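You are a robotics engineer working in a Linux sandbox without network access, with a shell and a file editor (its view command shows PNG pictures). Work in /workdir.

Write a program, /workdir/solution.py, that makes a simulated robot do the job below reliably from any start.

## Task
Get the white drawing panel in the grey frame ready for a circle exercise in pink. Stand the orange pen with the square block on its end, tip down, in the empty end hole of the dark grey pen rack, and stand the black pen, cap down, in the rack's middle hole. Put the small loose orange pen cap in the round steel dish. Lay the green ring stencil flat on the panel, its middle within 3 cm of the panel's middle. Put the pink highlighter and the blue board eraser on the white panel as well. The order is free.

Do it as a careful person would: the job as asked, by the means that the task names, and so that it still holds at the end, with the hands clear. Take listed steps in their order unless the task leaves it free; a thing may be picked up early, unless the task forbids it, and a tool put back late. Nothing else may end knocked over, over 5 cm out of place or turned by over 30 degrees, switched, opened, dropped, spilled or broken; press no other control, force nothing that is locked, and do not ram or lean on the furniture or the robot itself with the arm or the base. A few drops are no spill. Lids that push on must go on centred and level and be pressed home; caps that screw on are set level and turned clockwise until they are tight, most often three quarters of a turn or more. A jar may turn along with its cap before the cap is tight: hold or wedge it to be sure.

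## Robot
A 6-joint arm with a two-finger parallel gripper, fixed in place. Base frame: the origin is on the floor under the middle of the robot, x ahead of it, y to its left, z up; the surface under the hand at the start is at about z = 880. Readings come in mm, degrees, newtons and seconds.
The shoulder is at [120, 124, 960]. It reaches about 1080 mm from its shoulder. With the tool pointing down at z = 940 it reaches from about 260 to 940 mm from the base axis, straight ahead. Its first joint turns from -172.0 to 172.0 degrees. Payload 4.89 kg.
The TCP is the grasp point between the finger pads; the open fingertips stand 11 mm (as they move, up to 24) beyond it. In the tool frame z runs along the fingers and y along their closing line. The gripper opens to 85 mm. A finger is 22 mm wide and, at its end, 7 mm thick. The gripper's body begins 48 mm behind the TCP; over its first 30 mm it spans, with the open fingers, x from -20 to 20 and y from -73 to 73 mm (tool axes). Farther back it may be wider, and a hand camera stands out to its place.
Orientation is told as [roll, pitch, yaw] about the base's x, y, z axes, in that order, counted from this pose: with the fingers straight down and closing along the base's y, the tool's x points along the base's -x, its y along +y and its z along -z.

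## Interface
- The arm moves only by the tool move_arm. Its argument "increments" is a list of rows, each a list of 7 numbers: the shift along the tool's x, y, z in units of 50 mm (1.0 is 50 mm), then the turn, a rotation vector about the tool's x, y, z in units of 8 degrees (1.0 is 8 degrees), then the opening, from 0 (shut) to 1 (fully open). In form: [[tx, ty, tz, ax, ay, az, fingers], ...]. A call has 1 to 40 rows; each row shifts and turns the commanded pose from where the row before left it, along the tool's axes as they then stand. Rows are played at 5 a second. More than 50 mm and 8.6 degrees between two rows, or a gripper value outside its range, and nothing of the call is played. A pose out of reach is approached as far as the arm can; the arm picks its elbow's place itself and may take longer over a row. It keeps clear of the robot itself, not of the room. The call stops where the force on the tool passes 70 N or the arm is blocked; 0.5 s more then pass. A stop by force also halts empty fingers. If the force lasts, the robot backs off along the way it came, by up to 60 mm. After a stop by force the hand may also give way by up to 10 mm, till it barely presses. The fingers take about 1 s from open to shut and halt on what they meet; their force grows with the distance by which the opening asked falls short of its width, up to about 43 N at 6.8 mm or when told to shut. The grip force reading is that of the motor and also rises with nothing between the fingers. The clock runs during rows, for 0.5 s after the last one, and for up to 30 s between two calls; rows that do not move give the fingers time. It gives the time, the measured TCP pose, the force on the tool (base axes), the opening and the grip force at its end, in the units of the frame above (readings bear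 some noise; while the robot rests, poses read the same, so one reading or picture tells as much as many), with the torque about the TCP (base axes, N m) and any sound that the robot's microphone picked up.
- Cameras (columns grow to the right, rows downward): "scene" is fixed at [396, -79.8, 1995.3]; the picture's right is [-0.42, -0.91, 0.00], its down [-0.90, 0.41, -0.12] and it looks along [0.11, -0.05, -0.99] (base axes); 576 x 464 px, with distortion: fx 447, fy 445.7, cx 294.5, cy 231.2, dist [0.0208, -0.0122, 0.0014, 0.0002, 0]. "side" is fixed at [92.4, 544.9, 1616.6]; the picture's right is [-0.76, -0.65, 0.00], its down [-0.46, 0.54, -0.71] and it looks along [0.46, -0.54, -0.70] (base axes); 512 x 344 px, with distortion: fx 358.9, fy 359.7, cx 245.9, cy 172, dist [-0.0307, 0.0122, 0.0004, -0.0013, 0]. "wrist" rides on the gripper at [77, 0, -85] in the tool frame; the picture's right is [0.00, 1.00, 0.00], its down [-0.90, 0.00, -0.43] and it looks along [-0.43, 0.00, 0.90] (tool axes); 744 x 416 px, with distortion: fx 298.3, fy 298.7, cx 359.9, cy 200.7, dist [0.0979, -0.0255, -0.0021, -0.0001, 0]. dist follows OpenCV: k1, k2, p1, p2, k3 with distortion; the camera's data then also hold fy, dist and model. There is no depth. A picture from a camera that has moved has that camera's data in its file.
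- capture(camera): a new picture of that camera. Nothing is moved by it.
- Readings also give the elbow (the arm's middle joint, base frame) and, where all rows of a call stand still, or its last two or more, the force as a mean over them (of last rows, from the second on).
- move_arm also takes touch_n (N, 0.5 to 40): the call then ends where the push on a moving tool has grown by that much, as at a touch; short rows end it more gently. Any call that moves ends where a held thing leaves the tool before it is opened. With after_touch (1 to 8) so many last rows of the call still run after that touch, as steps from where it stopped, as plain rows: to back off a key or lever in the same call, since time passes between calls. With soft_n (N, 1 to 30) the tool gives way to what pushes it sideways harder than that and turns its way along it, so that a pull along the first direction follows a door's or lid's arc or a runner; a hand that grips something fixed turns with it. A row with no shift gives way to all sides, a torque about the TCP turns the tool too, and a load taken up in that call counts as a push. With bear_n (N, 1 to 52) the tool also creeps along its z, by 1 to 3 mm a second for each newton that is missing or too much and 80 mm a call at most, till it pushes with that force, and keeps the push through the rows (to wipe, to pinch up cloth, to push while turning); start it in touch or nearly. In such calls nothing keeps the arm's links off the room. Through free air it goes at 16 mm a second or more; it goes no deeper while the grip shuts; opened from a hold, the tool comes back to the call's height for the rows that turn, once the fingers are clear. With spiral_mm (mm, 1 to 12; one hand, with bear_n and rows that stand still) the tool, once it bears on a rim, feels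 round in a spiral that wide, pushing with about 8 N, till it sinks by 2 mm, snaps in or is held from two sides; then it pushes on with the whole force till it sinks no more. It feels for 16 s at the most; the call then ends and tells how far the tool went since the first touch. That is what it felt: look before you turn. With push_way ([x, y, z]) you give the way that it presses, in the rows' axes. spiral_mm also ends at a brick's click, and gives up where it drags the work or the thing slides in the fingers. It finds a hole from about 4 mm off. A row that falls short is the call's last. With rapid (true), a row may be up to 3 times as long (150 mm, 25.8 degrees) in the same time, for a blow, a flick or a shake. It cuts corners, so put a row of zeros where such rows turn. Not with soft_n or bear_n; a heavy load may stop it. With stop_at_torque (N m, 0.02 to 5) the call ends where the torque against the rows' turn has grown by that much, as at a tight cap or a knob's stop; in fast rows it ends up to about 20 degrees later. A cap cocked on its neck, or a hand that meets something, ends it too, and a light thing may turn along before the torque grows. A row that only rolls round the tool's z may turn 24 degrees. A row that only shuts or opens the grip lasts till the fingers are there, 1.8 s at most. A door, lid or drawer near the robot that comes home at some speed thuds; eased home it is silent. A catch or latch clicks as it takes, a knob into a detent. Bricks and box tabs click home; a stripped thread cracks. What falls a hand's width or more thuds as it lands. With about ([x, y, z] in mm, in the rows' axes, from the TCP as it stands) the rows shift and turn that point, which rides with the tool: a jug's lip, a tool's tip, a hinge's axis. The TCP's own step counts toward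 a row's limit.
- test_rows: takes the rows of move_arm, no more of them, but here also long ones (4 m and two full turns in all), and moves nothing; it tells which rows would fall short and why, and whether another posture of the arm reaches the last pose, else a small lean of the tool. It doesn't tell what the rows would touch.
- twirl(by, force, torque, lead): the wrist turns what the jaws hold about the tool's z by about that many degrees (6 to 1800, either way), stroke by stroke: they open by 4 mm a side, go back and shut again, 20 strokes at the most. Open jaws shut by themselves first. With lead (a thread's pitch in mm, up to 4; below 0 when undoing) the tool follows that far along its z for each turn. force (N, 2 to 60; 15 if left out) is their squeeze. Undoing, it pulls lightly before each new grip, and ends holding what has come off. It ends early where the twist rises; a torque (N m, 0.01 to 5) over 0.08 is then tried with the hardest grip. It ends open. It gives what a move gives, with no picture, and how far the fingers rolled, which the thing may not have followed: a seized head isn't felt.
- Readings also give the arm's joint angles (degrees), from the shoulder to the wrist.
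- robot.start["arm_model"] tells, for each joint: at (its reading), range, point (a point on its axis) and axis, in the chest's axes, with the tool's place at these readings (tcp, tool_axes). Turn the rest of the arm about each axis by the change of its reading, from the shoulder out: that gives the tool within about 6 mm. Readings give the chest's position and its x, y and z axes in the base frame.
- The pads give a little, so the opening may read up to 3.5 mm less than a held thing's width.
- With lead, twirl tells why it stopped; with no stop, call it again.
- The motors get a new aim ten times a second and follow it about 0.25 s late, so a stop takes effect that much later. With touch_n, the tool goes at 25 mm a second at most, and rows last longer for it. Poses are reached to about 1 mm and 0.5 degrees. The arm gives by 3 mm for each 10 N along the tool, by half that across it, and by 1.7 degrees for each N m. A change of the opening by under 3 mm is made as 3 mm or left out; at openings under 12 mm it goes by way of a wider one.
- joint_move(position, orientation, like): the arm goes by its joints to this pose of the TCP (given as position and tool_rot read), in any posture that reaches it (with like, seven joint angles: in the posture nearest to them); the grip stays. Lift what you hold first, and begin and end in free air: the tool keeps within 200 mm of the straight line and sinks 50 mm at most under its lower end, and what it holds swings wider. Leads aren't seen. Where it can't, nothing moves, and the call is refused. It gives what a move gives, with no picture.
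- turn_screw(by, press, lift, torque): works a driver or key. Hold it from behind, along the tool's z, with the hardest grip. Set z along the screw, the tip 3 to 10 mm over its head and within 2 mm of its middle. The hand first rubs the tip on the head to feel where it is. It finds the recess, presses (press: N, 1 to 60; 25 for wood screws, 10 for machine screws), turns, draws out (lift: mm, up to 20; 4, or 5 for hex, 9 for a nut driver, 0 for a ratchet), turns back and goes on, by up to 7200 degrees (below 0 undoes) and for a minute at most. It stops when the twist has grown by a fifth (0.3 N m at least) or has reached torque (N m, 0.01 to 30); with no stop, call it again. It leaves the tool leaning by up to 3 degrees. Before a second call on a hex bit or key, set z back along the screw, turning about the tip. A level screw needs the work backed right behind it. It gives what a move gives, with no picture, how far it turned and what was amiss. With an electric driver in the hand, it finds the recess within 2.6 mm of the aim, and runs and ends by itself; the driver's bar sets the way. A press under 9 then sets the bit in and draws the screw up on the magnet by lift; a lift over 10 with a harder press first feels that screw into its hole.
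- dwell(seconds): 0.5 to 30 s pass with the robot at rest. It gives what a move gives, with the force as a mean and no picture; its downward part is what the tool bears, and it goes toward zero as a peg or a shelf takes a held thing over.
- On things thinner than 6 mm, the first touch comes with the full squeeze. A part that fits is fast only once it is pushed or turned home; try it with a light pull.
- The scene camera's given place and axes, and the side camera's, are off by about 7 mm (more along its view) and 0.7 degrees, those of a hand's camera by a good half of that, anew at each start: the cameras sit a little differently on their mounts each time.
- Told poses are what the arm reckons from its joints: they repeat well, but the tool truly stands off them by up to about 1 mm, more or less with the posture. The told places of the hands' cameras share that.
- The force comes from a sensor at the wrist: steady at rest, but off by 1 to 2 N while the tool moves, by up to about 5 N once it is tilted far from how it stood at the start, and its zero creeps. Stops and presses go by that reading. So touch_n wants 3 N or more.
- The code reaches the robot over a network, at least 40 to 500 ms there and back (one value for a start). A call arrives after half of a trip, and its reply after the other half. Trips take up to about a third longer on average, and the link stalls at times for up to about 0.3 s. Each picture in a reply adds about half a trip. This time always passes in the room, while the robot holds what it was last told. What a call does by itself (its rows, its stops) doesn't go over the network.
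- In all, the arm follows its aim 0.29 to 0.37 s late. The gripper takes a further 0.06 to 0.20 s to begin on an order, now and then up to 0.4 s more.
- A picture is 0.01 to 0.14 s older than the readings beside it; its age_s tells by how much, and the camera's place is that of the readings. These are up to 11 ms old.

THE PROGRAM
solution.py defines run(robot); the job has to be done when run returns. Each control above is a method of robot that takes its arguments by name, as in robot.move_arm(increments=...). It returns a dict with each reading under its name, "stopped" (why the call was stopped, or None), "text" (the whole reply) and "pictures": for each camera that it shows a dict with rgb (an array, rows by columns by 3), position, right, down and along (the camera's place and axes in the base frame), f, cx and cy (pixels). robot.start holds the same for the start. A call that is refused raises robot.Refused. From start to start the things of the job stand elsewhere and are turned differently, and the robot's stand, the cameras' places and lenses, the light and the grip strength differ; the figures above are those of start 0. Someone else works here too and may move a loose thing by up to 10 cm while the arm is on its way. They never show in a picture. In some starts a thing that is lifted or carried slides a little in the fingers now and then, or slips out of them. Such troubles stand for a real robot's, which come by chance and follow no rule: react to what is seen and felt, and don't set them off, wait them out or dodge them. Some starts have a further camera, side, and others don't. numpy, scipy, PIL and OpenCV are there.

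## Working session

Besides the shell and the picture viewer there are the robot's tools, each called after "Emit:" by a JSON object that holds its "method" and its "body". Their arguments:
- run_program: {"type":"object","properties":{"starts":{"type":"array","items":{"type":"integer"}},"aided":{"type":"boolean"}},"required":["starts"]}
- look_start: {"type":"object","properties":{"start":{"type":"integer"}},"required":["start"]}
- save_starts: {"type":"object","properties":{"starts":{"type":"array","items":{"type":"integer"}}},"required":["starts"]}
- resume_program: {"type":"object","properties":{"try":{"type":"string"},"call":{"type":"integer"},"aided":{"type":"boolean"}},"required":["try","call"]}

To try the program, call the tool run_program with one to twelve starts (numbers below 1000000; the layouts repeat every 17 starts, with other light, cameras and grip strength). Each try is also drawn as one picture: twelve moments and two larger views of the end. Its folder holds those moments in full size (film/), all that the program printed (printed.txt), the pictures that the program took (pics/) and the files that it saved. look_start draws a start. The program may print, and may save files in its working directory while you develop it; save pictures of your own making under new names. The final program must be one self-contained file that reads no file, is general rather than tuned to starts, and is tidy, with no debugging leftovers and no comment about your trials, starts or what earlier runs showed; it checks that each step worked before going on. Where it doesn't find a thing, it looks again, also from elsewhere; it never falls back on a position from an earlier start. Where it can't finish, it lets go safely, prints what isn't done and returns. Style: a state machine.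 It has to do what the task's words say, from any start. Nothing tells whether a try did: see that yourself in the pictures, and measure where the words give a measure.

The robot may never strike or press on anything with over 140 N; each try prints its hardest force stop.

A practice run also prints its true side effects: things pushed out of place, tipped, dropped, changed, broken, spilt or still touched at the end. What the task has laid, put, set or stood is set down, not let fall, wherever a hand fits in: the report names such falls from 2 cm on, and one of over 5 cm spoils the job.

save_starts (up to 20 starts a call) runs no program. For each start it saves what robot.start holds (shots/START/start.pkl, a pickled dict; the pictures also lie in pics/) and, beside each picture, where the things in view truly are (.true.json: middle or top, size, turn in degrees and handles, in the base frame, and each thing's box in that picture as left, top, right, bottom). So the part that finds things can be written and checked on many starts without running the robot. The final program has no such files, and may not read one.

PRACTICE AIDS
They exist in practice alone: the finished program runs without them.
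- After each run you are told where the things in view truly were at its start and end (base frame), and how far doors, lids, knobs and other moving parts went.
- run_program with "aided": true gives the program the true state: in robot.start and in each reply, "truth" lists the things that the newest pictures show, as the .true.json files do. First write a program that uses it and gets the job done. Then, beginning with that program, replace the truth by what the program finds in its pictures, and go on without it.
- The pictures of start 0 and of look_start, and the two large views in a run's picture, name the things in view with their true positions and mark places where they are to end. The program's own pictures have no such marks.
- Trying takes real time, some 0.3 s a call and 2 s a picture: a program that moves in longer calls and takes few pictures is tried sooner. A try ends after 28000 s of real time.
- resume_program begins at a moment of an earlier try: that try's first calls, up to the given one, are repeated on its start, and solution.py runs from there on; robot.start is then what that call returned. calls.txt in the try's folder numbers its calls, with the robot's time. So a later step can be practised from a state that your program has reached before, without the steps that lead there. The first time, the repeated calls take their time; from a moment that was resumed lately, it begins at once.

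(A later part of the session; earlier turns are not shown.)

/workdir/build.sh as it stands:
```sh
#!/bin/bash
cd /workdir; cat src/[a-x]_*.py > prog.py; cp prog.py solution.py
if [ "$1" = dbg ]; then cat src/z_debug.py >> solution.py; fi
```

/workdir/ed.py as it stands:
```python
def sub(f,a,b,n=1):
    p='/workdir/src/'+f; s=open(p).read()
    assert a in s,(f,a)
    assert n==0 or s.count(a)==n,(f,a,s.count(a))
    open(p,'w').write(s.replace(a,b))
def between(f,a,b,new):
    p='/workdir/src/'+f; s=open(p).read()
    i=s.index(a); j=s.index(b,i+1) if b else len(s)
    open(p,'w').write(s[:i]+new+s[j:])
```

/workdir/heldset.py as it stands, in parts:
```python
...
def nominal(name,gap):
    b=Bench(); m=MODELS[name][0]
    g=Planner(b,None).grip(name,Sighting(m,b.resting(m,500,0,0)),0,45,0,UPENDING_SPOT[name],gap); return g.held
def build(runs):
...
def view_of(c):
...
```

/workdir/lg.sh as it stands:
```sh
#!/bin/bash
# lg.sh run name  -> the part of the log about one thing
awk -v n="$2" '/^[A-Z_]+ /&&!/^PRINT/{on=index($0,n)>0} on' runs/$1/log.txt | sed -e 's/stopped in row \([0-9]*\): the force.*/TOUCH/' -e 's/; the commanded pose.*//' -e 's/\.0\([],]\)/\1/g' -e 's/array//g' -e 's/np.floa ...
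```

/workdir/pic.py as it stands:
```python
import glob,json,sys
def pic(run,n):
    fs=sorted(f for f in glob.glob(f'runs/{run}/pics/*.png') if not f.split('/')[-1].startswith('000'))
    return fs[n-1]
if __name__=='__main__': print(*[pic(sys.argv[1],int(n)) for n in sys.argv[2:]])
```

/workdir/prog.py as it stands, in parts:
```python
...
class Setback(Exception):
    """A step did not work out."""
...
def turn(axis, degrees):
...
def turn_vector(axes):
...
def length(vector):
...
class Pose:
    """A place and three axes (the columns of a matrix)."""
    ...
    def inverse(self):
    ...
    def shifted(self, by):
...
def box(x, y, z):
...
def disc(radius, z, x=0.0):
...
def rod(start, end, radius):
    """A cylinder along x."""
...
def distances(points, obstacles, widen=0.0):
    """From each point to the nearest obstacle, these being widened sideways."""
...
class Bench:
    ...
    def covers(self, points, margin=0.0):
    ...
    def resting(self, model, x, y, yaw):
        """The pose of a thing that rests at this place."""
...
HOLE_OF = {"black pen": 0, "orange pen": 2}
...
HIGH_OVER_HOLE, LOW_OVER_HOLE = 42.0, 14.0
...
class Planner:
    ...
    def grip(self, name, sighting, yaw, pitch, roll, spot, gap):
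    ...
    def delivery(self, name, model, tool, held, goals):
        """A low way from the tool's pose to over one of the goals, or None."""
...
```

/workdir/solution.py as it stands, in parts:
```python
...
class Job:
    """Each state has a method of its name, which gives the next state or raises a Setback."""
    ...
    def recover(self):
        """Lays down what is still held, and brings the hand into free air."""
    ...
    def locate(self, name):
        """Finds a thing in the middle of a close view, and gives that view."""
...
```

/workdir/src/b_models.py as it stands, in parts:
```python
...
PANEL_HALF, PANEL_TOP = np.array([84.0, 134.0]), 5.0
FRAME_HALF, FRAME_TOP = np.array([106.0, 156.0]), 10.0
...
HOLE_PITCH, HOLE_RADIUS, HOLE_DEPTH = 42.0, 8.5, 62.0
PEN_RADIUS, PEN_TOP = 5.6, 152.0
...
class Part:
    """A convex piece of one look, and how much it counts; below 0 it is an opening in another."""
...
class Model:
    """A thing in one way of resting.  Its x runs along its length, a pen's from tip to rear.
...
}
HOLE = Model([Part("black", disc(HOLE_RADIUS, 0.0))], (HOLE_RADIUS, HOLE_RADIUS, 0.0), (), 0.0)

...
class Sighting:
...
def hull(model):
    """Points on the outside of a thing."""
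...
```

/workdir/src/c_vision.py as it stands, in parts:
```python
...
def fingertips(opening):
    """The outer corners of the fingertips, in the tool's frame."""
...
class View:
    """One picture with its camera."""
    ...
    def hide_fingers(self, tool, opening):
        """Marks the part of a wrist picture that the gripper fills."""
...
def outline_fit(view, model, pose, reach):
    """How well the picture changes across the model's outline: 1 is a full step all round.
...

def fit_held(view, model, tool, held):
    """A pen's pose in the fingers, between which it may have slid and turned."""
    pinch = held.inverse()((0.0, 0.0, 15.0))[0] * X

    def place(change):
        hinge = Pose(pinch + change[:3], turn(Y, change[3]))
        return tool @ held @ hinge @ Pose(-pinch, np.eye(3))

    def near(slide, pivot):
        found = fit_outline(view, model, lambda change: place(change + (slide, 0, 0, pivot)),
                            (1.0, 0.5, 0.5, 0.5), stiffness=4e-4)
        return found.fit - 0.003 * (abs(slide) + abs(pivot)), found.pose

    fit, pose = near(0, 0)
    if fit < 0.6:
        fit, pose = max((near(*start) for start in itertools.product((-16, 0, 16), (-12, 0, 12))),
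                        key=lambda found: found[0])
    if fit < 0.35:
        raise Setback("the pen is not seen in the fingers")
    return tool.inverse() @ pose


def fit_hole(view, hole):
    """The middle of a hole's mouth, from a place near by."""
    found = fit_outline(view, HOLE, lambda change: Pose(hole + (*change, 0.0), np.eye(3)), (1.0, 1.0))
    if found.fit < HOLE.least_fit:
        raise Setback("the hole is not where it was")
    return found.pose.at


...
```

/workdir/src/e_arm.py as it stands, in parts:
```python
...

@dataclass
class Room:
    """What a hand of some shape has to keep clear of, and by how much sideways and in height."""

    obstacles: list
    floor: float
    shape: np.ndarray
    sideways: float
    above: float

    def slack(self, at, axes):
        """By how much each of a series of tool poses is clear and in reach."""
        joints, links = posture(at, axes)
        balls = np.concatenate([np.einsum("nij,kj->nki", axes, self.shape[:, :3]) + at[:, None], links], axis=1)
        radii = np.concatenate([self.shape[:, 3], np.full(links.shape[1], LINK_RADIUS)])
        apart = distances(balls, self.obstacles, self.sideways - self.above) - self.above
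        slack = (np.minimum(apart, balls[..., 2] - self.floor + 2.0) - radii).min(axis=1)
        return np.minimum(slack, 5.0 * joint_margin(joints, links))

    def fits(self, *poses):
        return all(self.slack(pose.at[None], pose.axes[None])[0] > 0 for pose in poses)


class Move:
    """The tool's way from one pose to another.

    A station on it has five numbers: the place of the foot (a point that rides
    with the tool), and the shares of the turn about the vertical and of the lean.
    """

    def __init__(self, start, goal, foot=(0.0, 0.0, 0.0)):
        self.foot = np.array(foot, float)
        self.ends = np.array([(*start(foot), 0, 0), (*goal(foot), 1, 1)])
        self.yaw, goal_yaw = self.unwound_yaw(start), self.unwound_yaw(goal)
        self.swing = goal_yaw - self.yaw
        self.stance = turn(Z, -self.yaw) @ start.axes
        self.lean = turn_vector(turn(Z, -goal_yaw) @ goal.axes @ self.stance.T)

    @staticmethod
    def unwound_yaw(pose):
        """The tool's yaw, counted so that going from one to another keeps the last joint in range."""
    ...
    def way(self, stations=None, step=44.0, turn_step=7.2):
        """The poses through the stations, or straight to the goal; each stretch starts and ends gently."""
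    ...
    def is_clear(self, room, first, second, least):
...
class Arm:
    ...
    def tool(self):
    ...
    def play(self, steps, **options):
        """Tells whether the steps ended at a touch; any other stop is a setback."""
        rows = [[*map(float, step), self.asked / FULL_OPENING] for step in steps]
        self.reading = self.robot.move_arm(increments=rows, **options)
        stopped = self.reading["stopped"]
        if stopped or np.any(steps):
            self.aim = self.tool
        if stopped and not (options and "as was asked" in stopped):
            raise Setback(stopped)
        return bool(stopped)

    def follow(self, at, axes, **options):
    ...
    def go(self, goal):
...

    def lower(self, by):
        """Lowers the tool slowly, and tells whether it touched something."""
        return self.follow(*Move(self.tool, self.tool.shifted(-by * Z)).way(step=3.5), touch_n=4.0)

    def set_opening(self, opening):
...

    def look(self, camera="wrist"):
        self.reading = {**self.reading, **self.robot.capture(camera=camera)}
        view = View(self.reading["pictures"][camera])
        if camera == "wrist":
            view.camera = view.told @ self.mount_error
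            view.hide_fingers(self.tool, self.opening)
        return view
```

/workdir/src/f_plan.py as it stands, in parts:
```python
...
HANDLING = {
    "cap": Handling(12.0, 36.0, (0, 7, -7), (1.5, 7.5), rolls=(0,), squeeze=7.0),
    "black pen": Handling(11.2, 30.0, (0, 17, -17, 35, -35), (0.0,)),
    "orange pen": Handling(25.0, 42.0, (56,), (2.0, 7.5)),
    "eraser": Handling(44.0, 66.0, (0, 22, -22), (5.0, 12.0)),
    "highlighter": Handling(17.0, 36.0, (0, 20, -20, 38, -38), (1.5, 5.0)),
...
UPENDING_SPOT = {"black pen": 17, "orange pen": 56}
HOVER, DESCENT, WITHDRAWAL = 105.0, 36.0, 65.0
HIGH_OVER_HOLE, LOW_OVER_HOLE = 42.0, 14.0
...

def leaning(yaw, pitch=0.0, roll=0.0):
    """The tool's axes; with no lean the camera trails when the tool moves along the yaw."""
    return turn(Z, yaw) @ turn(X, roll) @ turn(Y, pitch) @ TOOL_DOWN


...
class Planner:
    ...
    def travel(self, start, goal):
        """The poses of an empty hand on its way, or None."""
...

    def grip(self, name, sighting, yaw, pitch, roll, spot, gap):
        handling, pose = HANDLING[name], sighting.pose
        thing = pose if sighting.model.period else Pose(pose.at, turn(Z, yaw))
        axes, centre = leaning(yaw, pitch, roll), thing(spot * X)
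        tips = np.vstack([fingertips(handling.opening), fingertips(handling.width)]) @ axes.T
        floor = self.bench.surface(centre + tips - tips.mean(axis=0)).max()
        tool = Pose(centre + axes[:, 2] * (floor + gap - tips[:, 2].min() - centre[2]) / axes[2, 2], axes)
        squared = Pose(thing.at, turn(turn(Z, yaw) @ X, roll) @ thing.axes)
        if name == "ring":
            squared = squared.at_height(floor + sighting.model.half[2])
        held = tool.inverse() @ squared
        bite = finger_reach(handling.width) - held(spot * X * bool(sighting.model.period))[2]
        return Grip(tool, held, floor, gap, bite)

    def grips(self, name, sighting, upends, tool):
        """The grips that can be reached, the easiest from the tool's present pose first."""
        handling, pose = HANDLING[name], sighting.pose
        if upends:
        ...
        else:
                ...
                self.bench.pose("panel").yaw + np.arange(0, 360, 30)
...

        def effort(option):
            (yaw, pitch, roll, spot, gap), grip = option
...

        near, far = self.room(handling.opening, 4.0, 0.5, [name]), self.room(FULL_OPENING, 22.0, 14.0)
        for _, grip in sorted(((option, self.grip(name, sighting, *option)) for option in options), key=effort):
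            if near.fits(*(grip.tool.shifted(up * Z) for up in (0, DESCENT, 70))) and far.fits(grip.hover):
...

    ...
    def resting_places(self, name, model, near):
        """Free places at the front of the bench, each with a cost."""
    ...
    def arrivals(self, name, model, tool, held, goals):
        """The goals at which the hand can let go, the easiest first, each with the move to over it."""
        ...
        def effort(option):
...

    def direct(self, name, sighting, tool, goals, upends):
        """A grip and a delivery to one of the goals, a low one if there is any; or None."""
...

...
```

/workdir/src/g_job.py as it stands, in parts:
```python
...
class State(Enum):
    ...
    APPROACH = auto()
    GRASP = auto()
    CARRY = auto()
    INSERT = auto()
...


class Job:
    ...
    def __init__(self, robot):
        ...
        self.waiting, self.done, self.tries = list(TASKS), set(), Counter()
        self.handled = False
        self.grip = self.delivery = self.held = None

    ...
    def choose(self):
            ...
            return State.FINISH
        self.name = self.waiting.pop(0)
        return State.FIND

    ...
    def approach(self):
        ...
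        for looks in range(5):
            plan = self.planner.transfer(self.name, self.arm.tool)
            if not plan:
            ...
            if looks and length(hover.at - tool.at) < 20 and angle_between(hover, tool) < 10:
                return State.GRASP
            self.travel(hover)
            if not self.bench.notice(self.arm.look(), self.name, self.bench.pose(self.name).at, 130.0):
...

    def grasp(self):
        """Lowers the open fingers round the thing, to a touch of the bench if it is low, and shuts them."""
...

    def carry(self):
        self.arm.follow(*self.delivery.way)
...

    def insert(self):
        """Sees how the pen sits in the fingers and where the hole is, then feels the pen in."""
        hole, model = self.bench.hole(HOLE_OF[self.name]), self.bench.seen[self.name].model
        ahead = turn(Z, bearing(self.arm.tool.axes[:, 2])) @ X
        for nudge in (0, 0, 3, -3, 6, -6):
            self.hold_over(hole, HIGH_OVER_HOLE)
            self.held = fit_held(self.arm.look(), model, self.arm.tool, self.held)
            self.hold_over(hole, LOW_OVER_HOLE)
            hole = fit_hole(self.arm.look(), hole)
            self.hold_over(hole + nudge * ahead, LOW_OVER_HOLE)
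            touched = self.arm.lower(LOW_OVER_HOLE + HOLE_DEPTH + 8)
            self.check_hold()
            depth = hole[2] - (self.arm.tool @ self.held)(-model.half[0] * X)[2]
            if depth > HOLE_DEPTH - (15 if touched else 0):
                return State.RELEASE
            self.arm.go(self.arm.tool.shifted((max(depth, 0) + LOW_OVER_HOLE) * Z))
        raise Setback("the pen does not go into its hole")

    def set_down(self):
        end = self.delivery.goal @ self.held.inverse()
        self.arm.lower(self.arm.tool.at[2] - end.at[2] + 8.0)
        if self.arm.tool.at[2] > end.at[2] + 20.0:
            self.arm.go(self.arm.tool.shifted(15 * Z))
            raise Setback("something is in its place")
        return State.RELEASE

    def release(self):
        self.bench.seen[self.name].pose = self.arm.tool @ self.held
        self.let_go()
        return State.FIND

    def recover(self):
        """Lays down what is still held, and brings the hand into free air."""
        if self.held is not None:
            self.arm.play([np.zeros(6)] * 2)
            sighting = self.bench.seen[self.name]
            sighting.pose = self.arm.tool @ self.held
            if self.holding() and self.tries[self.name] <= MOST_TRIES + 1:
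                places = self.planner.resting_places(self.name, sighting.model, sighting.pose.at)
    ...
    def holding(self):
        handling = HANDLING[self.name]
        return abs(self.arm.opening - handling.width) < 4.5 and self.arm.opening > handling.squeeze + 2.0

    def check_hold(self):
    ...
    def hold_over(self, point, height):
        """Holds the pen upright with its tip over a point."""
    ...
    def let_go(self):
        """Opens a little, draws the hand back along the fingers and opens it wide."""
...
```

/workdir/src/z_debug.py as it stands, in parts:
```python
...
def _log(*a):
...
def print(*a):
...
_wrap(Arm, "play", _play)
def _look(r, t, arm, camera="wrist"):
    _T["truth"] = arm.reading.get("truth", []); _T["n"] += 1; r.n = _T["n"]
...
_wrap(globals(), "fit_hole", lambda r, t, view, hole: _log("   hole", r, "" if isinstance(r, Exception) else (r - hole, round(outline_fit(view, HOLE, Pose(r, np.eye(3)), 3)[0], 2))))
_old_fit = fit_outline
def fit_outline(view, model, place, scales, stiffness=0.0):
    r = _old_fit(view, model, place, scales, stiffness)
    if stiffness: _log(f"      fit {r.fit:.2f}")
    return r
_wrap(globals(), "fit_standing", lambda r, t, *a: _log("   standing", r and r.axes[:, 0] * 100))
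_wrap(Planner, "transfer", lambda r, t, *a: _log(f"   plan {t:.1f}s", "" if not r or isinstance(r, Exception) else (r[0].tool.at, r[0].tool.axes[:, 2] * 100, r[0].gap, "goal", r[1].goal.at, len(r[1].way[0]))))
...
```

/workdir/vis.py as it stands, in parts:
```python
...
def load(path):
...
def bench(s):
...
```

```bash
cd /workdir && export OMP_NUM_THREADS=1 OPENBLAS_NUM_THREADS=1 && python - <<'E'
from ed import *
sub('b_models.py','''HOLE = Model(''','''
# The pens as the wrist camera sees them in the fingers.
HELD = {
    "black pen": Model([Part("slim", np.vstack([rod(-71.5, -71.5, 3.0), rod(-67.5, -8, PEN_RADIUS)])),
                        Part("beige", box((50.0, 68.5), (-PEN_RADIUS, PEN_RADIUS), (4.0,)), 0.7)],
                       (72.5, PEN_RADIUS, PEN_RADIUS), (), 360.0, detail=1.6, ends=8.0),
    "orange pen": Model([Part("orange", np.vstack([rod(-49.0, -49.0, 5.0), box((38.0,), (-5.2, 5.2), (4.0,))])),
                         Part("orange", box((44.0, 68.0), (-12.0, 12.0), (12.5,)), 0.3)],
                        (68.5, 12.5, 12.5), (), 360.0, detail=1.6, ends=8.0),
}
HOLE = Model(''')
between('c_vision.py','def fit_held(','def fit_hole(','''def fit_held(view, model, tool, held):
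    """A pen's pose in the fingers, between which it may have slid and turned."""
    hinge = held.inverse().at[0] * X

    def place(change):
        slide, pivot, aside, skew = change
        turned = Pose(hinge + aside * Y, turn(Z, skew) @ turn(Y, pivot))
        return tool @ held @ turned @ Pose(slide * X - hinge, np.eye(3))

    def fit_near(start):
        found = fit_outline(view, model, lambda change: place(change + start), (1.0, 1.5, 0.5, 0.3), 1e-4)
        return found.fit - 0.002 * np.abs(start).sum(), found.pose

    starts = sorted(itertools.product(range(-21, 22, 3), range(-45, 16, 3), [0], [0]),
                    key=lambda start: -outline_fit(view, model, place(start), 3.5)[0])
    fit, pose = max(map(fit_near, [(0, 0, 0, 0), *starts[:3]]), key=lambda found: found[0])
    if fit < 0.3:
        raise Setback("the pen is not seen in the fingers")
    return tool.inverse() @ pose


''')
sub('e_arm.py','''    def look(self, camera="wrist"):
        self.reading = {**self.reading, **self.robot.capture(camera=camera)}
        view = View(self.reading["pictures"][camera])
        if camera == "wrist":
            view.camera = view.told @ self.mount_error
            view.hide_fingers(self.tool, self.opening)
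        return view
''','''    def look(self, camera="wrist", at_fingers=False):
        self.reading = {**self.reading, **self.robot.capture(camera=camera)}
        view = View(self.reading["pictures"][camera])
        if camera == "wrist":
            view.camera = view.told @ self.mount_error
            if not at_fingers:
                view.hide_fingers(self.tool, self.opening)
        return view
''')
sub('e_arm.py','''    def lower(self, by):
        """Lowers the tool slowly, and tells whether it touched something."""
        return self.follow(*Move(self.tool, self.tool.shifted(-by * Z)).way(step=3.5), touch_n=4.0)
''','''    def lower(self, by, force=4.0):
        """Lowers the tool slowly, and tells whether it touched something."""
        return self.follow(*Move(self.tool, self.tool.shifted(-by * Z)).way(step=3.5), touch_n=force)
''')
between('g_job.py','    def insert(self):','    def release(self):','''    def insert(self):
        """Sees how the pen sits in the fingers and where the hole is, then feels the pen in.

        A touch on the rack's top tells how far along the camera's ray the tip truly is.
        """
        arm, model, hole = self.arm, HELD[self.name], self.bench.hole(HOLE_OF[self.name])
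        ahead, felt = np.cross(arm.tool.axes[:, 1], Z), np.zeros(3)
        for nudge in (0, 0, 2.5, -2.5, 0, 5, -5):
            self.hold_over(hole, HIGH_OVER_HOLE)
            self.held = fit_held(arm.look(at_fingers=True), model, arm.tool, self.grip.held).shifted(felt)
            self.hold_over(hole, LOW_OVER_HOLE)
            hole = fit_hole(arm.look(), hole)
            self.hold_over(hole + nudge * ahead, LOW_OVER_HOLE)
            touched = arm.lower(LOW_OVER_HOLE + HOLE_DEPTH + 8)
            self.check_hold()
            tip = (arm.tool @ self.held)(-model.half[0] * X)
            depth, ray = hole[2] - tip[2], tip - arm.tool(self.planner.mount.at)
            if depth > HOLE_DEPTH - (15 if touched else 0):
                return State.RELEASE
            if abs(depth) < 10:
                felt += depth / ray[2] * ray @ arm.tool.axes
            arm.go(arm.tool.shifted((max(depth, 0) + LOW_OVER_HOLE) * Z))
        raise Setback("the pen does not go into its hole")

    def set_down(self):
        """Lowers the thing to a touch; one that has sagged in the fingers is pressed level."""
        def height_left():
            return self.arm.tool.at[2] - (self.delivery.goal @ self.held.inverse()).at[2]

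        self.arm.lower(height_left() + 8.0)
        if height_left() > 8.0:
            self.arm.lower(height_left(), force=11.0)
        if height_left() > 20.0:
            self.arm.go(self.arm.tool.shifted(15 * Z))
            raise Setback("something is in its place")
        return State.RELEASE

''')
sub('z_debug.py','def _look(r, t, arm, camera="wrist"):','def _look(r, t, arm, camera="wrist", **k):')
sub('z_debug.py','''_old_fit = fit_outline
def fit_outline(view, model, place, scales, stiffness=0.0):
    r = _old_fit(view, model, place, scales, stiffness)
    if stiffness: _log(f"      fit {r.fit:.2f}")
    return r
''','')
E
./build.sh dbg; cat > t_h.py <<'E'
from heldset import *
import time,sys
np.set_printoptions(precision=1,suppress=True,linewidth=200)
D=pickle.load(open('held.pkl','rb'))
for c in D:
    if c['k']>1: continue
    v=view_of(c); v.open[:]=1; t=time.time(); m=HELD[c['name']]; p=c['tool']@fit_held(v,m,c['tool'],c['nominal']); nom=c['tool']@c['nominal']
    cen=p((4,0,0) if c['name']=='black pen' else (0,0,0)); rel=nom.inverse()@p
    print(c['run'],c['name'][:3],c['k'],f'{outline_fit(v,m,p,1.6)[0]:.2f}','err',nom.axes.T@(c['true']-cen),'pivot',turn_vector(rel.axes)[1].round(1),f'{time.time()-t:.1f}s')
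E
python t_h.py | sort -k2,2 -s;  ./lg.sh 017_start6 eraser | sed -n '1,22p' | cut -c1-170; ./lg.sh 017_start14 " ring" | cut -c1-150 | grep -v "^PIC\|^plan" | head -70
```

```text
013_start1 bla 0 0.75 err [-0.9  0.3  0.1] pivot 1.0 2.2s
013_start3 bla 0 0.75 err [-0.6 -1.9  0.2] pivot 0.1 2.3s
013_start3 bla 1 0.75 err [-0.3 -1.8 -0. ] pivot 0.0 1.5s
013_start7 bla 0 0.74 err [0.5 0.3 0.1] pivot 0.1 1.8s
017_start14 bla 0 0.76 err [-0.7  0.9  0.1] pivot -2.1 2.0s
017_start4 bla 0 0.77 err [ 0.8 -0.1 -1. ] pivot -15.2 1.9s
017_start4 bla 1 0.77 err [ 0.9 -0.3 -0.8] pivot -15.4 1.9s
017_start4 bla 0 0.76 err [ 0.1 -0.1 -0.2] pivot 1.1 2.1s
017_start5 bla 0 0.75 err [ 0.6 -0.2  0. ] pivot -0.3 2.6s
017_start5 bla 1 0.70 err [0.7 0.3 0. ] pivot -0.2 2.5s
017_start6 bla 0 0.74 err [4.3 1.1 0.8] pivot -1.8 1.8s
017_start6 bla 1 0.74 err [4.  0.5 0.9] pivot -1.7 1.7s
017_start8 bla 0 0.77 err [4.3 1.8 0.4] pivot -1.2 1.8s
017_start9 bla 0 0.77 err [0.1 1.6 0. ] pivot 0.1 1.6s
013_start1 ora 0 0.93 err [-1.   0.9 -0.4] pivot 0.2 2.2s
013_start3 ora 0 0.85 err [-0.9 -1.9 -0.1] pivot -4.2 1.7s
013_start3 ora 1 0.85 err [-0.8 -2.3  0. ] pivot -4.3 2.1s
013_start6 ora 0 0.88 err [1.9 0.4 0.8] pivot -1.1 1.8s
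013_start7 ora 0 0.93 err [ 0.3 -0.7 -0.1] pivot 0.1 1.7s
017_start14 ora 0 0.96 err [-0.9  0.8  0.5] pivot -0.1 1.8s
017_start5 ora 0 0.95 err [0.  0.1 1.1] pivot -0.5 2.0s
017_start6 ora 0 0.88 err [2.2 0.4 1.6] pivot -1.2 2.1s
017_start8 ora 0 0.90 err [2.8 2.3 0.6] pivot -0.9 1.9s
017_start9 ora 0 0.60 err [-1.1  0.9 -1.9] pivot -14.8 2.4s
017_start9 ora 1 0.58 err [-1.4  0.8 -2. ] pivot -14.7 2.2s
017_start9 ora 0 0.52 err [-1.9  1.4 -3.1] pivot -16.5 2.0s
017_start9 ora 1 0.54 err [-2.2  0.8 -3.6] pivot -16.6 2.5s
FIND eraser
mv t=319.1 n=11 [210.5, -688.1, 1074.1] [0, -25.2, -77.6] F[-0.9, 0.4, -0.4] o=84.7/85 g=0.0  
PIC 31 wrist t=319.1
search eraser r=224 0.6s [(0.96, [234, -799, 893], 172)] true-est [1.3 0.1 1.2]
search highlighter r=130 0.7s [(0.83, [417, -801, 887], 169), (0.83, [417, -801, 887], 169), (0.83, [417, -801, 887], 169)] true-est [ 5.9 -1.1  0.7]
APPROACH eraser
plan 0.5s (([ 233.7, -799.1,  905.8]), ([   0.,    0., -100.]), 5, 'goal', ([ 561.7, -641.9,  897.8]), 18)
mv t=325.8 n=17 [233.9, -799.7, 1011.2] [-0.3, 0, -7.6] F[0.3, 0.3, -0.5] o=84.7/85 g=0.1  
PIC 32 wrist t=325.8
search eraser r=130 0.7s [(0.95, [234, -800, 893], 172), (0.95, [234, -800, 893], 172), (0.95, [234, -800, 893], 172)] true-est [0.9 0.9 1.2]
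plan 0.4s (([ 234.1, -799.9,  905.8]), ([   0.,    0., -100.]), 5, 'goal', ([ 561.7, -641.9,  897.8]), 18)
GRASP eraser
mv t=329.2 n=3 [234, -799.7, 1011.1] [-0.3, 0, -7.7] F[-0.2, 0.4, -0.4] o=65.9/66 g=0.0  
mv t=331.2 n=5 [233.9, -799.9, 941.8] [0.2, 0.1, -7.7] F[0, 0.1, 0] o=65.9/66 g=0.1  
mv t=333.7 n=14 touch [234, -800.3, 925.3] [0.1, 0.1, -7.7] F[-0.1, 0.6, 0.7] o=65.9/66 g=0.6 TOUCH
PRINT eraser, grasp: the fingers met something on their way down
RECOVER eraser
mv t=335.7 n=3 [233.8, -799.5, 925.1] [0.1, 0.1, -7.7] F[0, 0.2, -0.5] o=78.1/78 g=0.0  
mv t=337.7 n=5 [233.8, -798.9, 989.8] [0.2, 0.1, -7.7] F[0.1, 0.3, -1.3] o=78.1/78 g=0.0  
mv t=339.5 n=3 [233.8, -798.9, 989.8] [0.1, 0.1, -7.7] F[0, 0.3, -1.1] o=85.1/85 g=0.0  
FIND eraser
mv t=343.9 n=17 [211.3, -689.6, 1074.2] [0.1, -25.5, -77.9] F[-0.8, -0.2, -0.4] o=85.1/85 g=0.1  
FIND ring
mv t=400.4 n=15 [50.9, -552.3, 1077] [-0.2, -25.5, -121.1] F[-0.9, -0.8, -1.5] o=85.1/85 g=0.1  
search ring r=224 0.2s [(0.98, [-13, -642, 882], 0)] true-est [ 0.2  0.8 -0.9]
APPROACH ring
mv t=406.6 n=16 [-12.7, -645.2, 1002.9] [0.1, 5, -75.1] F[0.6, 0, 0.8] o=85.1/85 g=0.0  
search ring r=130 0.2s [(1, [-13, -642, 882], 0)] true-est [ 0.3  1.4 -0.9]
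GRASP ring
mv t=409.9 n=3 [-12.7, -645.2, 1002.9] [0.1, 5, -75.1] F[0.4, -0.2, 0.8] o=81.9/82 g=0.1  
mv t=412.0 n=5 [-14.2, -637, 933.6] [-0.1, 5.1, -75.5] F[0.2, 0, 1] o=81.9/82 g=0.1  
mv t=415.9 n=17 touch [-14.3, -637.4, 892.9] [0, 5.1, -75.5] F[-0.2, -0.3, 2] o=82.6/82 g=0.1 TOUCH
mv t=419.2 n=3 [-15.9, -638.5, 900] [0.7, 4.4, -75.4] F[-0.5, 0.2, 3.4] o=66.6/68 g=3.4 stopped in row 3: the held thing left the tool
PRINT ring, grasp: stopped in row 3: the held thing left the tool
RECOVER ring
mv t=421.3 n=3 [-15.7, -638.6, 899.1] [0.6, 4.5, -75.3] F[0.2, 0.2, 0.6] o=79.4/79 g=0.0  
mv t=423.4 n=5 [-14.7, -643.6, 963] [0.1, 4.7, -75.4] F[0.4, 0, 0.7] o=79.4/79 g=0.0  
mv t=425.3 n=3 [-14.7, -643.6, 962.9] [0.1, 4.7, -75.4] F[0.2, 0, 0.5] o=85.1/85 g=0.0  
FIND ring
mv t=431.0 n=22 [46.3, -546.3, 1076.7] [0.3, -25.3, -121.5] F[-0.9, -0.6, -2] o=85.1/85 g=0.0  
search ring r=224 0.2s [(0.98, [-11, -642, 882], 0)] true-est [ 0.4  1.3 -0.9]
APPROACH ring
mv t=437.1 n=16 [-11, -646.1, 1002.5] [-0.1, 4.9, -75.3] F[0.4, -0.1, 0.7] o=85.1/85 g=0.1  
search ring r=130 0.2s [(1, [-11, -643, 882], 0)] true-est [ 0.2  1.8 -0.9]
GRASP ring
mv t=440.3 n=3 [-11, -646.1, 1002.5] [-0.1, 4.9, -75.4] F[0.2, 0, 0.7] o=81.9/82 g=0.0  
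mv t=442.4 n=5 [-12.6, -636.7, 933.4] [-0.1, 4.9, -75.4] F[0.4, 0.2, 0.9] o=81.9/82 g=0.1  
mv t=446.6 n=17 touch [-12.7, -637, 892.9] [0, 4.9, -75.3] F[-0.1, -0.1, 2.4] o=82.6/82 g=0.6 TOUCH
mv t=449.7 n=3 [-13.1, -638.1, 899.4] [-0.1, 4.3, -75.3] F[0.5, 0, 14.6] o=67.5/68 g=4.5  
PRINT ring, grasp: the fingers are 68 mm apart
RECOVER ring
mv t=451.2 n=2 [-13.1, -638.1, 899.4] [-0.1, 4.3, -75.3] F[0.4, 0, 14.8] o=67.5/68 g=4.4  
mv t=454.3 n=3 [-13.5, -638.4, 900.8] [-0.1, 4.2, -75.3] F[0, 0, 0.8] o=79.7/80 g=0.0  
mv t=456.4 n=5 [-12.3, -643.2, 965.2] [0, 4.3, -75.3] F[0.4, 0, 0.7] o=79.7/80 g=0.1  
mv t=458.2 n=3 [-12.4, -643.2, 965.2] [-0.1, 4.2, -75.3] F[0.3, -0.1, 0.5] o=85.1/85 g=0.1  
FIND ring
mv t=462.8 n=16 [47.7, -546.5, 1076.3] [0.1, -25.7, -121.4] F[-1.2, -0.9, -1.7] o=85.1/85 g=0.0  
search ring r=224 0.2s [(0.98, [-8, -641, 882], 0)] true-est [ 0.   0.4 -0.9]
APPROACH ring
mv t=469.1 n=16 [-9, -645.2, 1002] [-0.1, 5.1, -105.3] F[0.6, 0.3, 0.9] o=85.1/85 g=0.1  
search ring r=130 0.2s [(1, [-8, -642, 882], 0)] true-est [ 0.   0.8 -0.9]
GRASP ring
mv t=472.4 n=3 [-8.9, -645.2, 1002] [-0.1, 5.1, -105.4] F[0.6, 0.3, 0.7] o=82.6/82 g=0.1  
mv t=474.5 n=5 [-6.5, -636.5, 933.5] [-0.1, 5.1, -105.4] F[0.1, 0.3, 0.9] o=82.6/82 g=0.0  
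mv t=478.5 n=17 touch [-6.5, -636.8, 892.8] [0, 5.1, -105.3] F[-0.2, -0.1, 2] o=82.6/82 g=0.3 TOUCH
mv t=480.7 n=3 [-6.7, -637.4, 899.8] [-0.1, 4.8, -105.4] F[1, 0.3, 16] o=67.2/68 g=7.8  
PRINT ring, grasp: the fingers are 67 mm apart
RECOVER ring
mv t=482.3 n=2 [-6.7, -637.4, 899.8] [-0.1, 4.8, -105.4] F[1, 0.2, 16.1] o=67.2/68 g=7.6  
mv t=485.3 n=3 [-6.4, -637.4, 901] [-0.1, 4.7, -105.4] F[0, -0.1, 0.6] o=79.7/79 g=0.0  
mv t=487.4 n=5 [-6.9, -642, 965.6] [-0.1, 4.7, -105.4] F[0.2, -0.1, 0.4] o=79.7/79 g=0.0  
mv t=489.2 n=3 [-6.9, -642, 965.5] [-0.1, 4.7, -105.4] F[0.1, -0.1, 0.5] o=85.1/85 g=0.0  
FIND ring
mv t=494.2 n=18 [49.3, -546.6, 1076.6] [-0.1, -25.5, -121.2] F[-1.5, -0.9, -1.7] o=85.1/85 g=0.2  
search ring r=224 0.2s [(0.98, [-7, -642, 882], 0)] true-est [ 0.4  0.6 -0.9]
APPROACH ring
mv t=502.1 n=23 [-2.4, -646.9, 1001.8] [-0.1, -0.4, -45.3] F[0.4, 0.1, 0.3] o=85.1/85 g=0.2  
search ring r=130 0.2s [(1, [-7, -642, 882], 0)] true-est [ 0.3  0.8 -0.9]
GRASP ring
mv t=505.9 n=3 [-2.3, -646.9, 1001.8] [-0.1, -0.4, -45.3] F[0.3, 0.1, 0.3] o=82.6/82 g=0.1  
mv t=508.0 n=5 [-2.4, -646.4, 932.8] [-0.1, 0.3, -45.3] F[-0.2, 0.1, 0.6] o=82.6/82 g=0.1  
mv t=512.0 n=17 touch [-2.5, -646, 892.1] [0, 0.3, -45.3] F[0, -0.3, 1.7] o=82.6/82 g=1.0 TOUCH
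mv t=514.3 n=3 [-2.4, -645.9, 896] [0, 0, -45.3] F[0.3, 2.3, 10.2] o=71.7/68 g=17.9  
CARRY ring
mv t=522.6 n=36 [693.3, -519.9, 915.5] [0, 0.1, -45.3] F[0, -0.1, 0.3] o=71.7/68 g=17.4  
SET_DOWN ring
mv t=525.1 n=10 touch [693.2, -519.9, 900.9] [0, 0.1, -45.3] F[0.2, 0.1, 1.1] o=71.7/68 g=17.6 TOUCH
RELEASE ring
mv t=527.2 n=3 [693.2, -519.9, 900.9] [0, 0.1, -45.3] F[0, 0.1, 0.5] o=83.5/84 g=0.1  
mv t=529.3 n=5 [693.4, -520.2, 965.5] [0, 0.1, -45.3] F[0.1, 0, 0.1] o=83.8/84 g=0.0  
mv t=531.1 n=3 [693.4, -520.2, 965.5] [0, 0.1, -45.3] F[0, -0.1, 0.1] o=83.8/85 g=0.1  
FIND ring
```

```bash
cd /workdir && ./lg.sh 017_start6 eraser | sed -n '23,32p' | cut -c1-170; python mont.py v/m1.png 2 0.8 $(python pic.py 017_start6 32 33)
```

```text
PIC 33 wrist t=343.9
search eraser r=224 0.8s [(0.95, [183, -842, 893], 172)] true-est [0.7 0.1 1.2]
APPROACH eraser
plan 0.5s (([ 183.3, -842.1,  905.8]), ([   0.,    0., -100.]), 5, 'goal', ([ 561.7, -641.9,  897.8]), 20)
mv t=350.1 n=17 [182.8, -842.8, 1011] [0, -0.1, -7.9] F[0, 0.5, -0.6] o=85.1/85 g=0.0  
PIC 34 wrist t=350.1
search eraser r=130 0.7s [(0.94, [183, -843, 893], 173), (0.94, [183, -843, 893], 173), (0.94, [183, -843, 893], 173)] true-est [1.  1.1 1.2]
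plan 0.4s (([ 183. , -843.1,  905.8]), ([   0.,    0., -100.]), 5, 'goal', ([ 561.7, -641.9,  897.8]), 20)
GRASP eraser
mv t=353.6 n=3 [182.9, -842.7, 1011.1] [0, -0.2, -7.9] F[0, 0.7, -0.5] o=65.9/66 g=0.0  
```

View /workdir/v/m1.png

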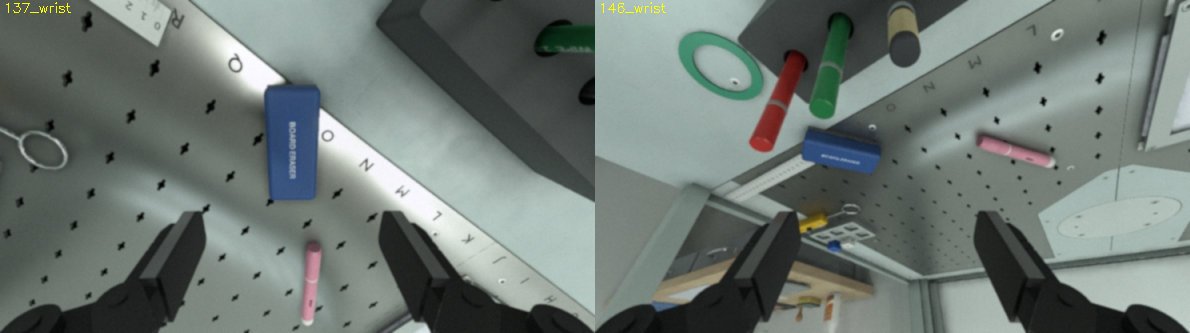

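```bash
cd /workdir && export OMP_NUM_THREADS=1 OPENBLAS_NUM_THREADS=1 && python - <<'E'
from ed import *
between('f_plan.py','@dataclass\nclass Handling','def leaning(','''@dataclass
class Handling:
    """How a thing is held.

    width: between the pads.  opening: on the way down.  squeeze: the opening asked for to hold it.
    spots: where along its length the pads may go.  gaps: left under the fingertips.
    turns, pitches, rolls: how the tool may stand to it.  lift: how high it is carried.
    """

    width: float
    opening: float
    spots: tuple
    gaps: tuple
    turns: tuple = (0, 180)
    pitches: tuple = (0, 12, -12, 24, -24, 36, -36)
    rolls: tuple = (0, 10, -10, 20, -20)
    squeeze: float = 0.0
    lift: float = 36.0


CARRYING = {
    "cap": Handling(12.0, 36.0, (0, 7, -7), (1.5, 7.5), rolls=(0,), squeeze=7.0),
    "black pen": Handling(11.2, 30.0, (0, 17, -17, 35, -35), (0.0,)),
    "orange pen": Handling(25.0, 42.0, (56,), (2.0, 7.5)),
    "eraser": Handling(44.0, 66.0, (0, 22, -22), (5.0, 12.0)),
    "highlighter": Handling(17.0, 36.0, (0, 20, -20, 38, -38), (1.5, 5.0)),
    "ring": Handling(72.0, 82.0, (0, 7, -7), (0.0,), pitches=(0,), rolls=(0,), squeeze=68.0, lift=19.0),
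}
UPENDING = {
    "black pen": Handling(11.2, 30.0, (17,), (0.0,), turns=(0,), pitches=(45,), rolls=(0,)),
    "orange pen": Handling(25.0, 42.0, (56,), (2.0, 7.5), turns=(0,), pitches=(45,), rolls=(0,)),
}
DRAGGING = Handling(0.0, 0.0, (0,), (0.0,), pitches=(0, 8, -8, 16, -16, 24, -24), rolls=(0,))
HOLE_OF = {"black pen": 0, "orange pen": 2}
HOVER, DESCENT, WITHDRAWAL = 105.0, 36.0, 65.0
HIGH_OVER_HOLE, LOW_OVER_HOLE = 42.0, 14.0


@dataclass
class Grip:
    """The tool's pose at the thing, and the thing's pose in the tool once it is held.

    floor: the height of what is under the fingertips.  gap: how far over it they are to shut.
    bite: how far the pads reach past the thing's middle.
    """

    handling: Handling
    tool: Pose
    held: Pose
    floor: float
    gap: float
    bite: float

    @property
    def hover(self):
        return self.tool @ Pose(-HOVER * Z, np.eye(3))


@dataclass
class Delivery:
    """The thing's pose at the end, and the tool's poses on the way to over there."""

    goal: Pose
    way: tuple
    low: bool = True


''')
sub('f_plan.py','''    def grip(self, name, sighting, yaw, pitch, roll, spot, gap):
        handling, pose = HANDLING[name], sighting.pose
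''','''    def grip(self, name, sighting, handling, yaw, pitch, roll, spot, gap):
        pose = sighting.pose
''')
sub('f_plan.py','Grip(tool, held, floor, gap, bite)','Grip(handling, tool, held, floor, gap, bite)')
between('f_plan.py','    def grips(self','        def effort(option):','''    def grips(self, name, sighting, handling, tool):
        """The grips that can be reached, the easiest from the tool's present pose first."""
        pose = sighting.pose
        yaws = pose.yaw + np.array(handling.turns) if sighting.model.period else \\
            self.bench.pose("panel").yaw + np.arange(0, 360, 30)
        options = [(option, self.grip(name, sighting, handling, *option)) for option in
                   itertools.product(yaws, handling.pitches, handling.rolls, handling.spots, handling.gaps)]

''')
sub('f_plan.py','sorted(((option, self.grip(name, sighting, *option)) for option in options), key=effort)','sorted(options, key=effort)')
sub('f_plan.py','HANDLING[name]','CARRYING[name]',0)
between('f_plan.py','    def direct(self',None,'''    def direct(self, name, sighting, handling, tool, goals):
        """A grip and a delivery to one of the goals, a low one if there is any; or None."""
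        useful = (grip for grip in itertools.islice(self.grips(name, sighting, handling, tool), 80)
                  if any(self.arrivals(name, sighting.model, grip.tool, grip.held, goals)))
        plans = []
        for grip in itertools.islice(useful, 8):
            delivery = self.delivery(name, sighting.model, grip.tool, grip.held, goals)
            if delivery and delivery.low:
                return grip, delivery
            if delivery:
                plans.append((grip, delivery))
        return plans[0] if plans else None

    def staged(self, name, sighting, tool, goals):
        """As direct, to a place from which a pen can be upended."""
        for place in self.resting_places(name, sighting.model, sighting.pose.at)[:10]:
            if self.direct(name, Sighting(sighting.model, place[0]), UPENDING[name], tool, goals):
                plan = self.direct(name, sighting, CARRYING[name], tool, [place])
                if plan:
                    return plan
        return None

    def dragged(self, name, sighting, tool):
        """As direct, for sliding the ring to the panel's middle or to a freer place close by."""
        bench, pose, panel = self.bench, sighting.pose, self.bench.pose("panel")
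        obstacles, room = bench.obstacles([name]), self.room(0.0, 2.0, -2.0, [name])

        def crowding(goal):
            return 0.1 * length(goal.at - panel.at) - min(distances(goal(hull(sighting.model)), obstacles).min(), 40)

        on_panel = np.all(np.abs(panel.inverse()(pose.at)[:2]) < (PANEL_HALF + FRAME_HALF) / 2)
        places = [panel.at] if on_panel else pose.at + disc(65.0, 0.0)[::2]
        goals = [bench.resting(sighting.model, *place[:2], 0.0) for place in places if bench.covers(place, 50.0)]
        grips = list(itertools.islice(self.grips(name, sighting, DRAGGING, tool), 8))
        for goal, grip in itertools.product(sorted(goals, key=crowding)[:4], grips):
            pull = (goal.at - pose.at) * (1, 1, 0)
            move = Move(grip.tool, grip.tool.shifted(pull * (1 + DRAG_SLACK / length(pull))))
            if move.is_clear(room, *move.ends, 0.0):
                return grip, Delivery(goal, move.way(step=7.0))
        return None

    def transfer(self, name, tool, stubborn=False):
        """A grip and a delivery to where the thing belongs, or else to where it is easier to take; or None."""
        sighting = self.bench.seen[name]
        goals = self.goals(name, sighting.model)
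        if name in UPENDING:
            return self.direct(name, sighting, UPENDING[name], tool, goals) or self.staged(name, sighting, tool, goals)
        plan = self.direct(name, sighting, CARRYING[name], tool, goals)
        if name == "ring" and (stubborn or not plan):
            return self.dragged(name, sighting, tool) or plan
        return plan


''')
sub('f_plan.py','HOVER, DESCENT, WITHDRAWAL = 105.0, 36.0, 65.0','HOVER, DESCENT, WITHDRAWAL, DRAG_SLACK = 105.0, 36.0, 65.0, 13.0')
sub('g_job.py','''    GRASP = auto()
''','''    REACH = auto()
    GRASP = auto()
    DRAG = auto()
''')
between('g_job.py','    def grasp(self):','    def carry(self):','''    def reach(self):
        """Lowers the fingers round the thing or into the ring, to a touch of the bench if the thing is low."""
        arm, grip, opening = self.arm, self.grip, self.grip.handling.opening
        self.handled = True
        self.tries[self.name] += 1
        self.misses += 1
        arm.set_opening(opening)
        arm.go(grip.tool.shifted(DESCENT * Z))
        spare = grip.tool(fingertips(opening))[:, 2].min() - grip.floor
        touched = arm.lower(DESCENT + (spare + 6.0 if grip.gap < 3.0 else 0.0))
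        if touched and arm.tool.at[2] > grip.tool.at[2] - spare + 4.0:
            raise Setback("the fingers met something on their way down")
        if touched and grip.gap:
            arm.go(arm.tool.shifted(spare * Z))
        return State.DRAG if grip.handling is DRAGGING else State.GRASP

    def grasp(self):
        self.arm.set_opening(self.grip.handling.squeeze)
        self.held = self.grip.held
        self.check_hold()
        self.misses = 0
        return State.CARRY

    def drag(self):
        """Slides the ring along, with the fingertips bearing lightly on the bench inside it."""
        at, axes = self.delivery.way
        self.misses = 0
        self.bench.seen[self.name].pose = self.delivery.goal
        self.arm.follow(at - at[0] + self.arm.tool.at, axes, bear_n=3.0)
        self.let_go()
        return State.FIND

''')
sub('g_job.py','''                return State.GRASP
            self.travel(hover)''','''                return State.REACH
            self.travel(hover)''')
sub('g_job.py','self.planner.transfer(self.name, self.arm.tool)','self.planner.transfer(self.name, self.arm.tool, self.misses >= 2)')
sub('g_job.py','''        self.handled = False
        self.grip =''','''        self.handled, self.misses = False, 0
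        self.grip =''')
sub('g_job.py','''        self.name = self.waiting.pop(0)
''','''        self.name, self.misses = self.waiting.pop(0), 0
''')
sub('g_job.py','handling = HANDLING[self.name]','handling = self.grip.handling')
sub('e_arm.py','''if stopped and not (options and "as was asked" in stopped):''','''if stopped and not ("touch_n" in options and "as was asked" in stopped):''')
E
grep -n "HANDLING\|UPENDING_SPOT" src/*.py heldset.py; sed -i 's/0,45,0,UPENDING_SPOT\[name\],gap)/UPENDING[name],0,45,0,UPENDING[name].spots[0],gap)/' heldset.py; ./build.sh dbg; python t_plan.py 14 7 6 | cut -c1-130
```

```text
heldset.py:9:    g=Planner(b,None).grip(name,Sighting(m,b.resting(m,500,0,0)),0,45,0,UPENDING_SPOT[name],gap); return g.held
== 14
   cap          rows 11/7/13 lean [  0.   0. -45.] gap 1.5 off 0 h 51/51 goal [-379.  122.   28.] yaw 15 t=0.5
   black pen    rows 9/13/35 lean [ 45.   0. -45.] gap 0.0 off 12 h 32/110 goal [-258. -324.   78.] yaw 0 t=1.9
   orange pen   rows 20/12/17 lean [-12.   0. -28.] gap 2.0 off 55 h 31/31 goal [-300.  -50.    9.] yaw 4 t=2.4
   orange pen   rows 7/12/28 lean [ 45.   0. -41.] gap 2.0 off 37 h 98/110 goal [-258. -240.   74.] yaw 0 t=2.0
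   eraser       rows 9/17/21 lean [   0.   10. -138.] gap 5.0 off 0 h 34/36 goal [-0. 90. 19.] yaw 0 t=0.4
   highlighter  rows 13/17/19 lean [   0.    0. -141.] gap 1.5 off 0 h 36/36 goal [  0. -90.  14.] yaw 0 t=0.4
   ring         rows 23/15/14 lean [   8.    0. -105.] gap 0.0 off 0 h 0/0 goal [-358. -540.    1.] yaw 45 t=1.4
== 7
   cap          rows 12/7/12 lean [  0.   0. -45.] gap 1.5 off 0 h 51/51 goal [-376.   61.   28.] yaw 15 t=0.5
   black pen    rows 8/12/49 lean [ 45.   0. -45.] gap 0.0 off 12 h 33/110 goal [-258. -324.   78.] yaw -180 t=1.9
   orange pen   rows 35/9/18 lean [  0.   0. -28.] gap 2.0 off 56 h 31/31 goal [-300. -100.    9.] yaw -10 t=1.4
   orange pen   rows 10/16/33 lean [ 45.   0. -55.] gap 2.0 off 37 h 98/110 goal [-258. -240.   74.] yaw -30 t=1.1
   eraser       rows 5/18/21 lean [   0.    0. -157.] gap 5.0 off 0 h 36/36 goal [ 0. 80. 19.] yaw 0 t=0.3
   highlighter  rows 13/18/21 lean [   0.    0. -155.] gap 1.5 off 0 h 36/36 goal [  0. -90.  14.] yaw 0 t=0.4
   ring         rows 20/10/37 lean [   0.    0. -105.] gap 0.0 off 0 h 19/19 goal [0. 0. 6.] yaw 0 t=1.0
== 6
   cap          rows 13/5/21 lean [-12.   0. -45.] gap 1.5 off 0 h 36/51 goal [-231.  320.   28.] yaw 30 t=1.0
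   black pen    rows 13/15/43 lean [ 45.   0. -45.] gap 0.0 off 12 h 34/110 goal [-258. -324.   78.] yaw -15 t=1.9
   orange pen   rows 17/6/18 lean [-24.   0. -28.] gap 2.0 off 53 h 31/31 goal [-300.   50.    9.] yaw 4 t=1.7
   orange pen   rows 7/12/30 lean [ 45.  -0. -41.] gap 2.0 off 37 h 92/110 goal [-258. -240.   74.] yaw 0 t=1.4
   eraser       rows 9/16/18 lean [ 0.  0. -7.] gap 5.0 off 0 h 36/36 goal [ -0. -80.  19.] yaw 0 t=0.5
   highlighter  rows 9/12/25 lean [-12.   0. -10.] gap 1.5 off 0 h 36/36 goal [ 0. 80. 14.] yaw 0 t=1.0
   ring         rows 25/8/40 lean [   0.    0. -105.] gap 0.0 off 0 h 19/19 goal [0. 0. 6.] yaw 0 t=1.8
```

```bash
cd /workdir && cat > ex_drop.py <<'E'

def drop_at(job, name, x, y, yaw=0.0, height=None):
    """Picks the thing up, carries it to a place in the panel's frame and lets it fall."""
    b, arm = job.bench, job.arm
    job.name = name; job.locate(name)
    s = b.seen[name]; p = b.pose("panel")((x, y, 0))
    goal = Pose(np.array([p[0], p[1], b.height + 10 + s.model.half[2]]), turn(Z, b.pose("panel").yaw + yaw))
    goals = [(goal, 0)] if s.model.period else [(Pose(goal.at, turn(Z, a + b.pose("panel").yaw)), 0) for a in range(0, 360, 30)]
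    plan = job.planner.direct(name, s, CARRYING[name], arm.tool, goals)
    if not plan: _log("EXP no plan for drop"); return False
    job.grip, job.delivery = plan
    job.travel(job.grip.hover); job.reach(); job.grasp(); arm.follow(*job.delivery.way)
    s.pose = b.resting(s.model, p[0], p[1], goal.yaw); job.let_go(); return True

def redo(job, name):
    job.tries.clear(); job.name = name; job.waiting = []; job.misses = 0; state = State.FIND
    while state not in (State.CHOOSE, State.DONE):
        try: state = getattr(job, state.name.lower())()
        except Setback as e:
            _log("PRINT", name, state.name, e); job.tries[name] += 1; state = State.RECOVER
    return name in job.done

def run(robot):
    job = Job(robot); job.run()
    key = round(robot.start["position"][0])
    for name, *where in CASES.get(key, []):
        _log("EXP", name, where)
        try:
            if not drop_at(job, name, *where): continue
        except Setback as e:
            _log("EXP drop failed", e); job.recover(); redo(job, name); continue
        t = job.arm.reading["time"]; ok = redo(job, name)
        _b.print("EXP", name, where, "ok" if ok else "FAILED", dict(job.tries), round(job.arm.reading["time"] - t))
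        if not ok: break
E
./build.sh dbg; cat ex_drop.py >> solution.py; cat >> solution.py <<'E'
CASES = {335: [("ring", x, 0) for x in (-55, -70, -82, -95)], 430: [("ring", x, 5) for x in (-135, -120, -108, -100)]}
E
```

```text
(no output)
```

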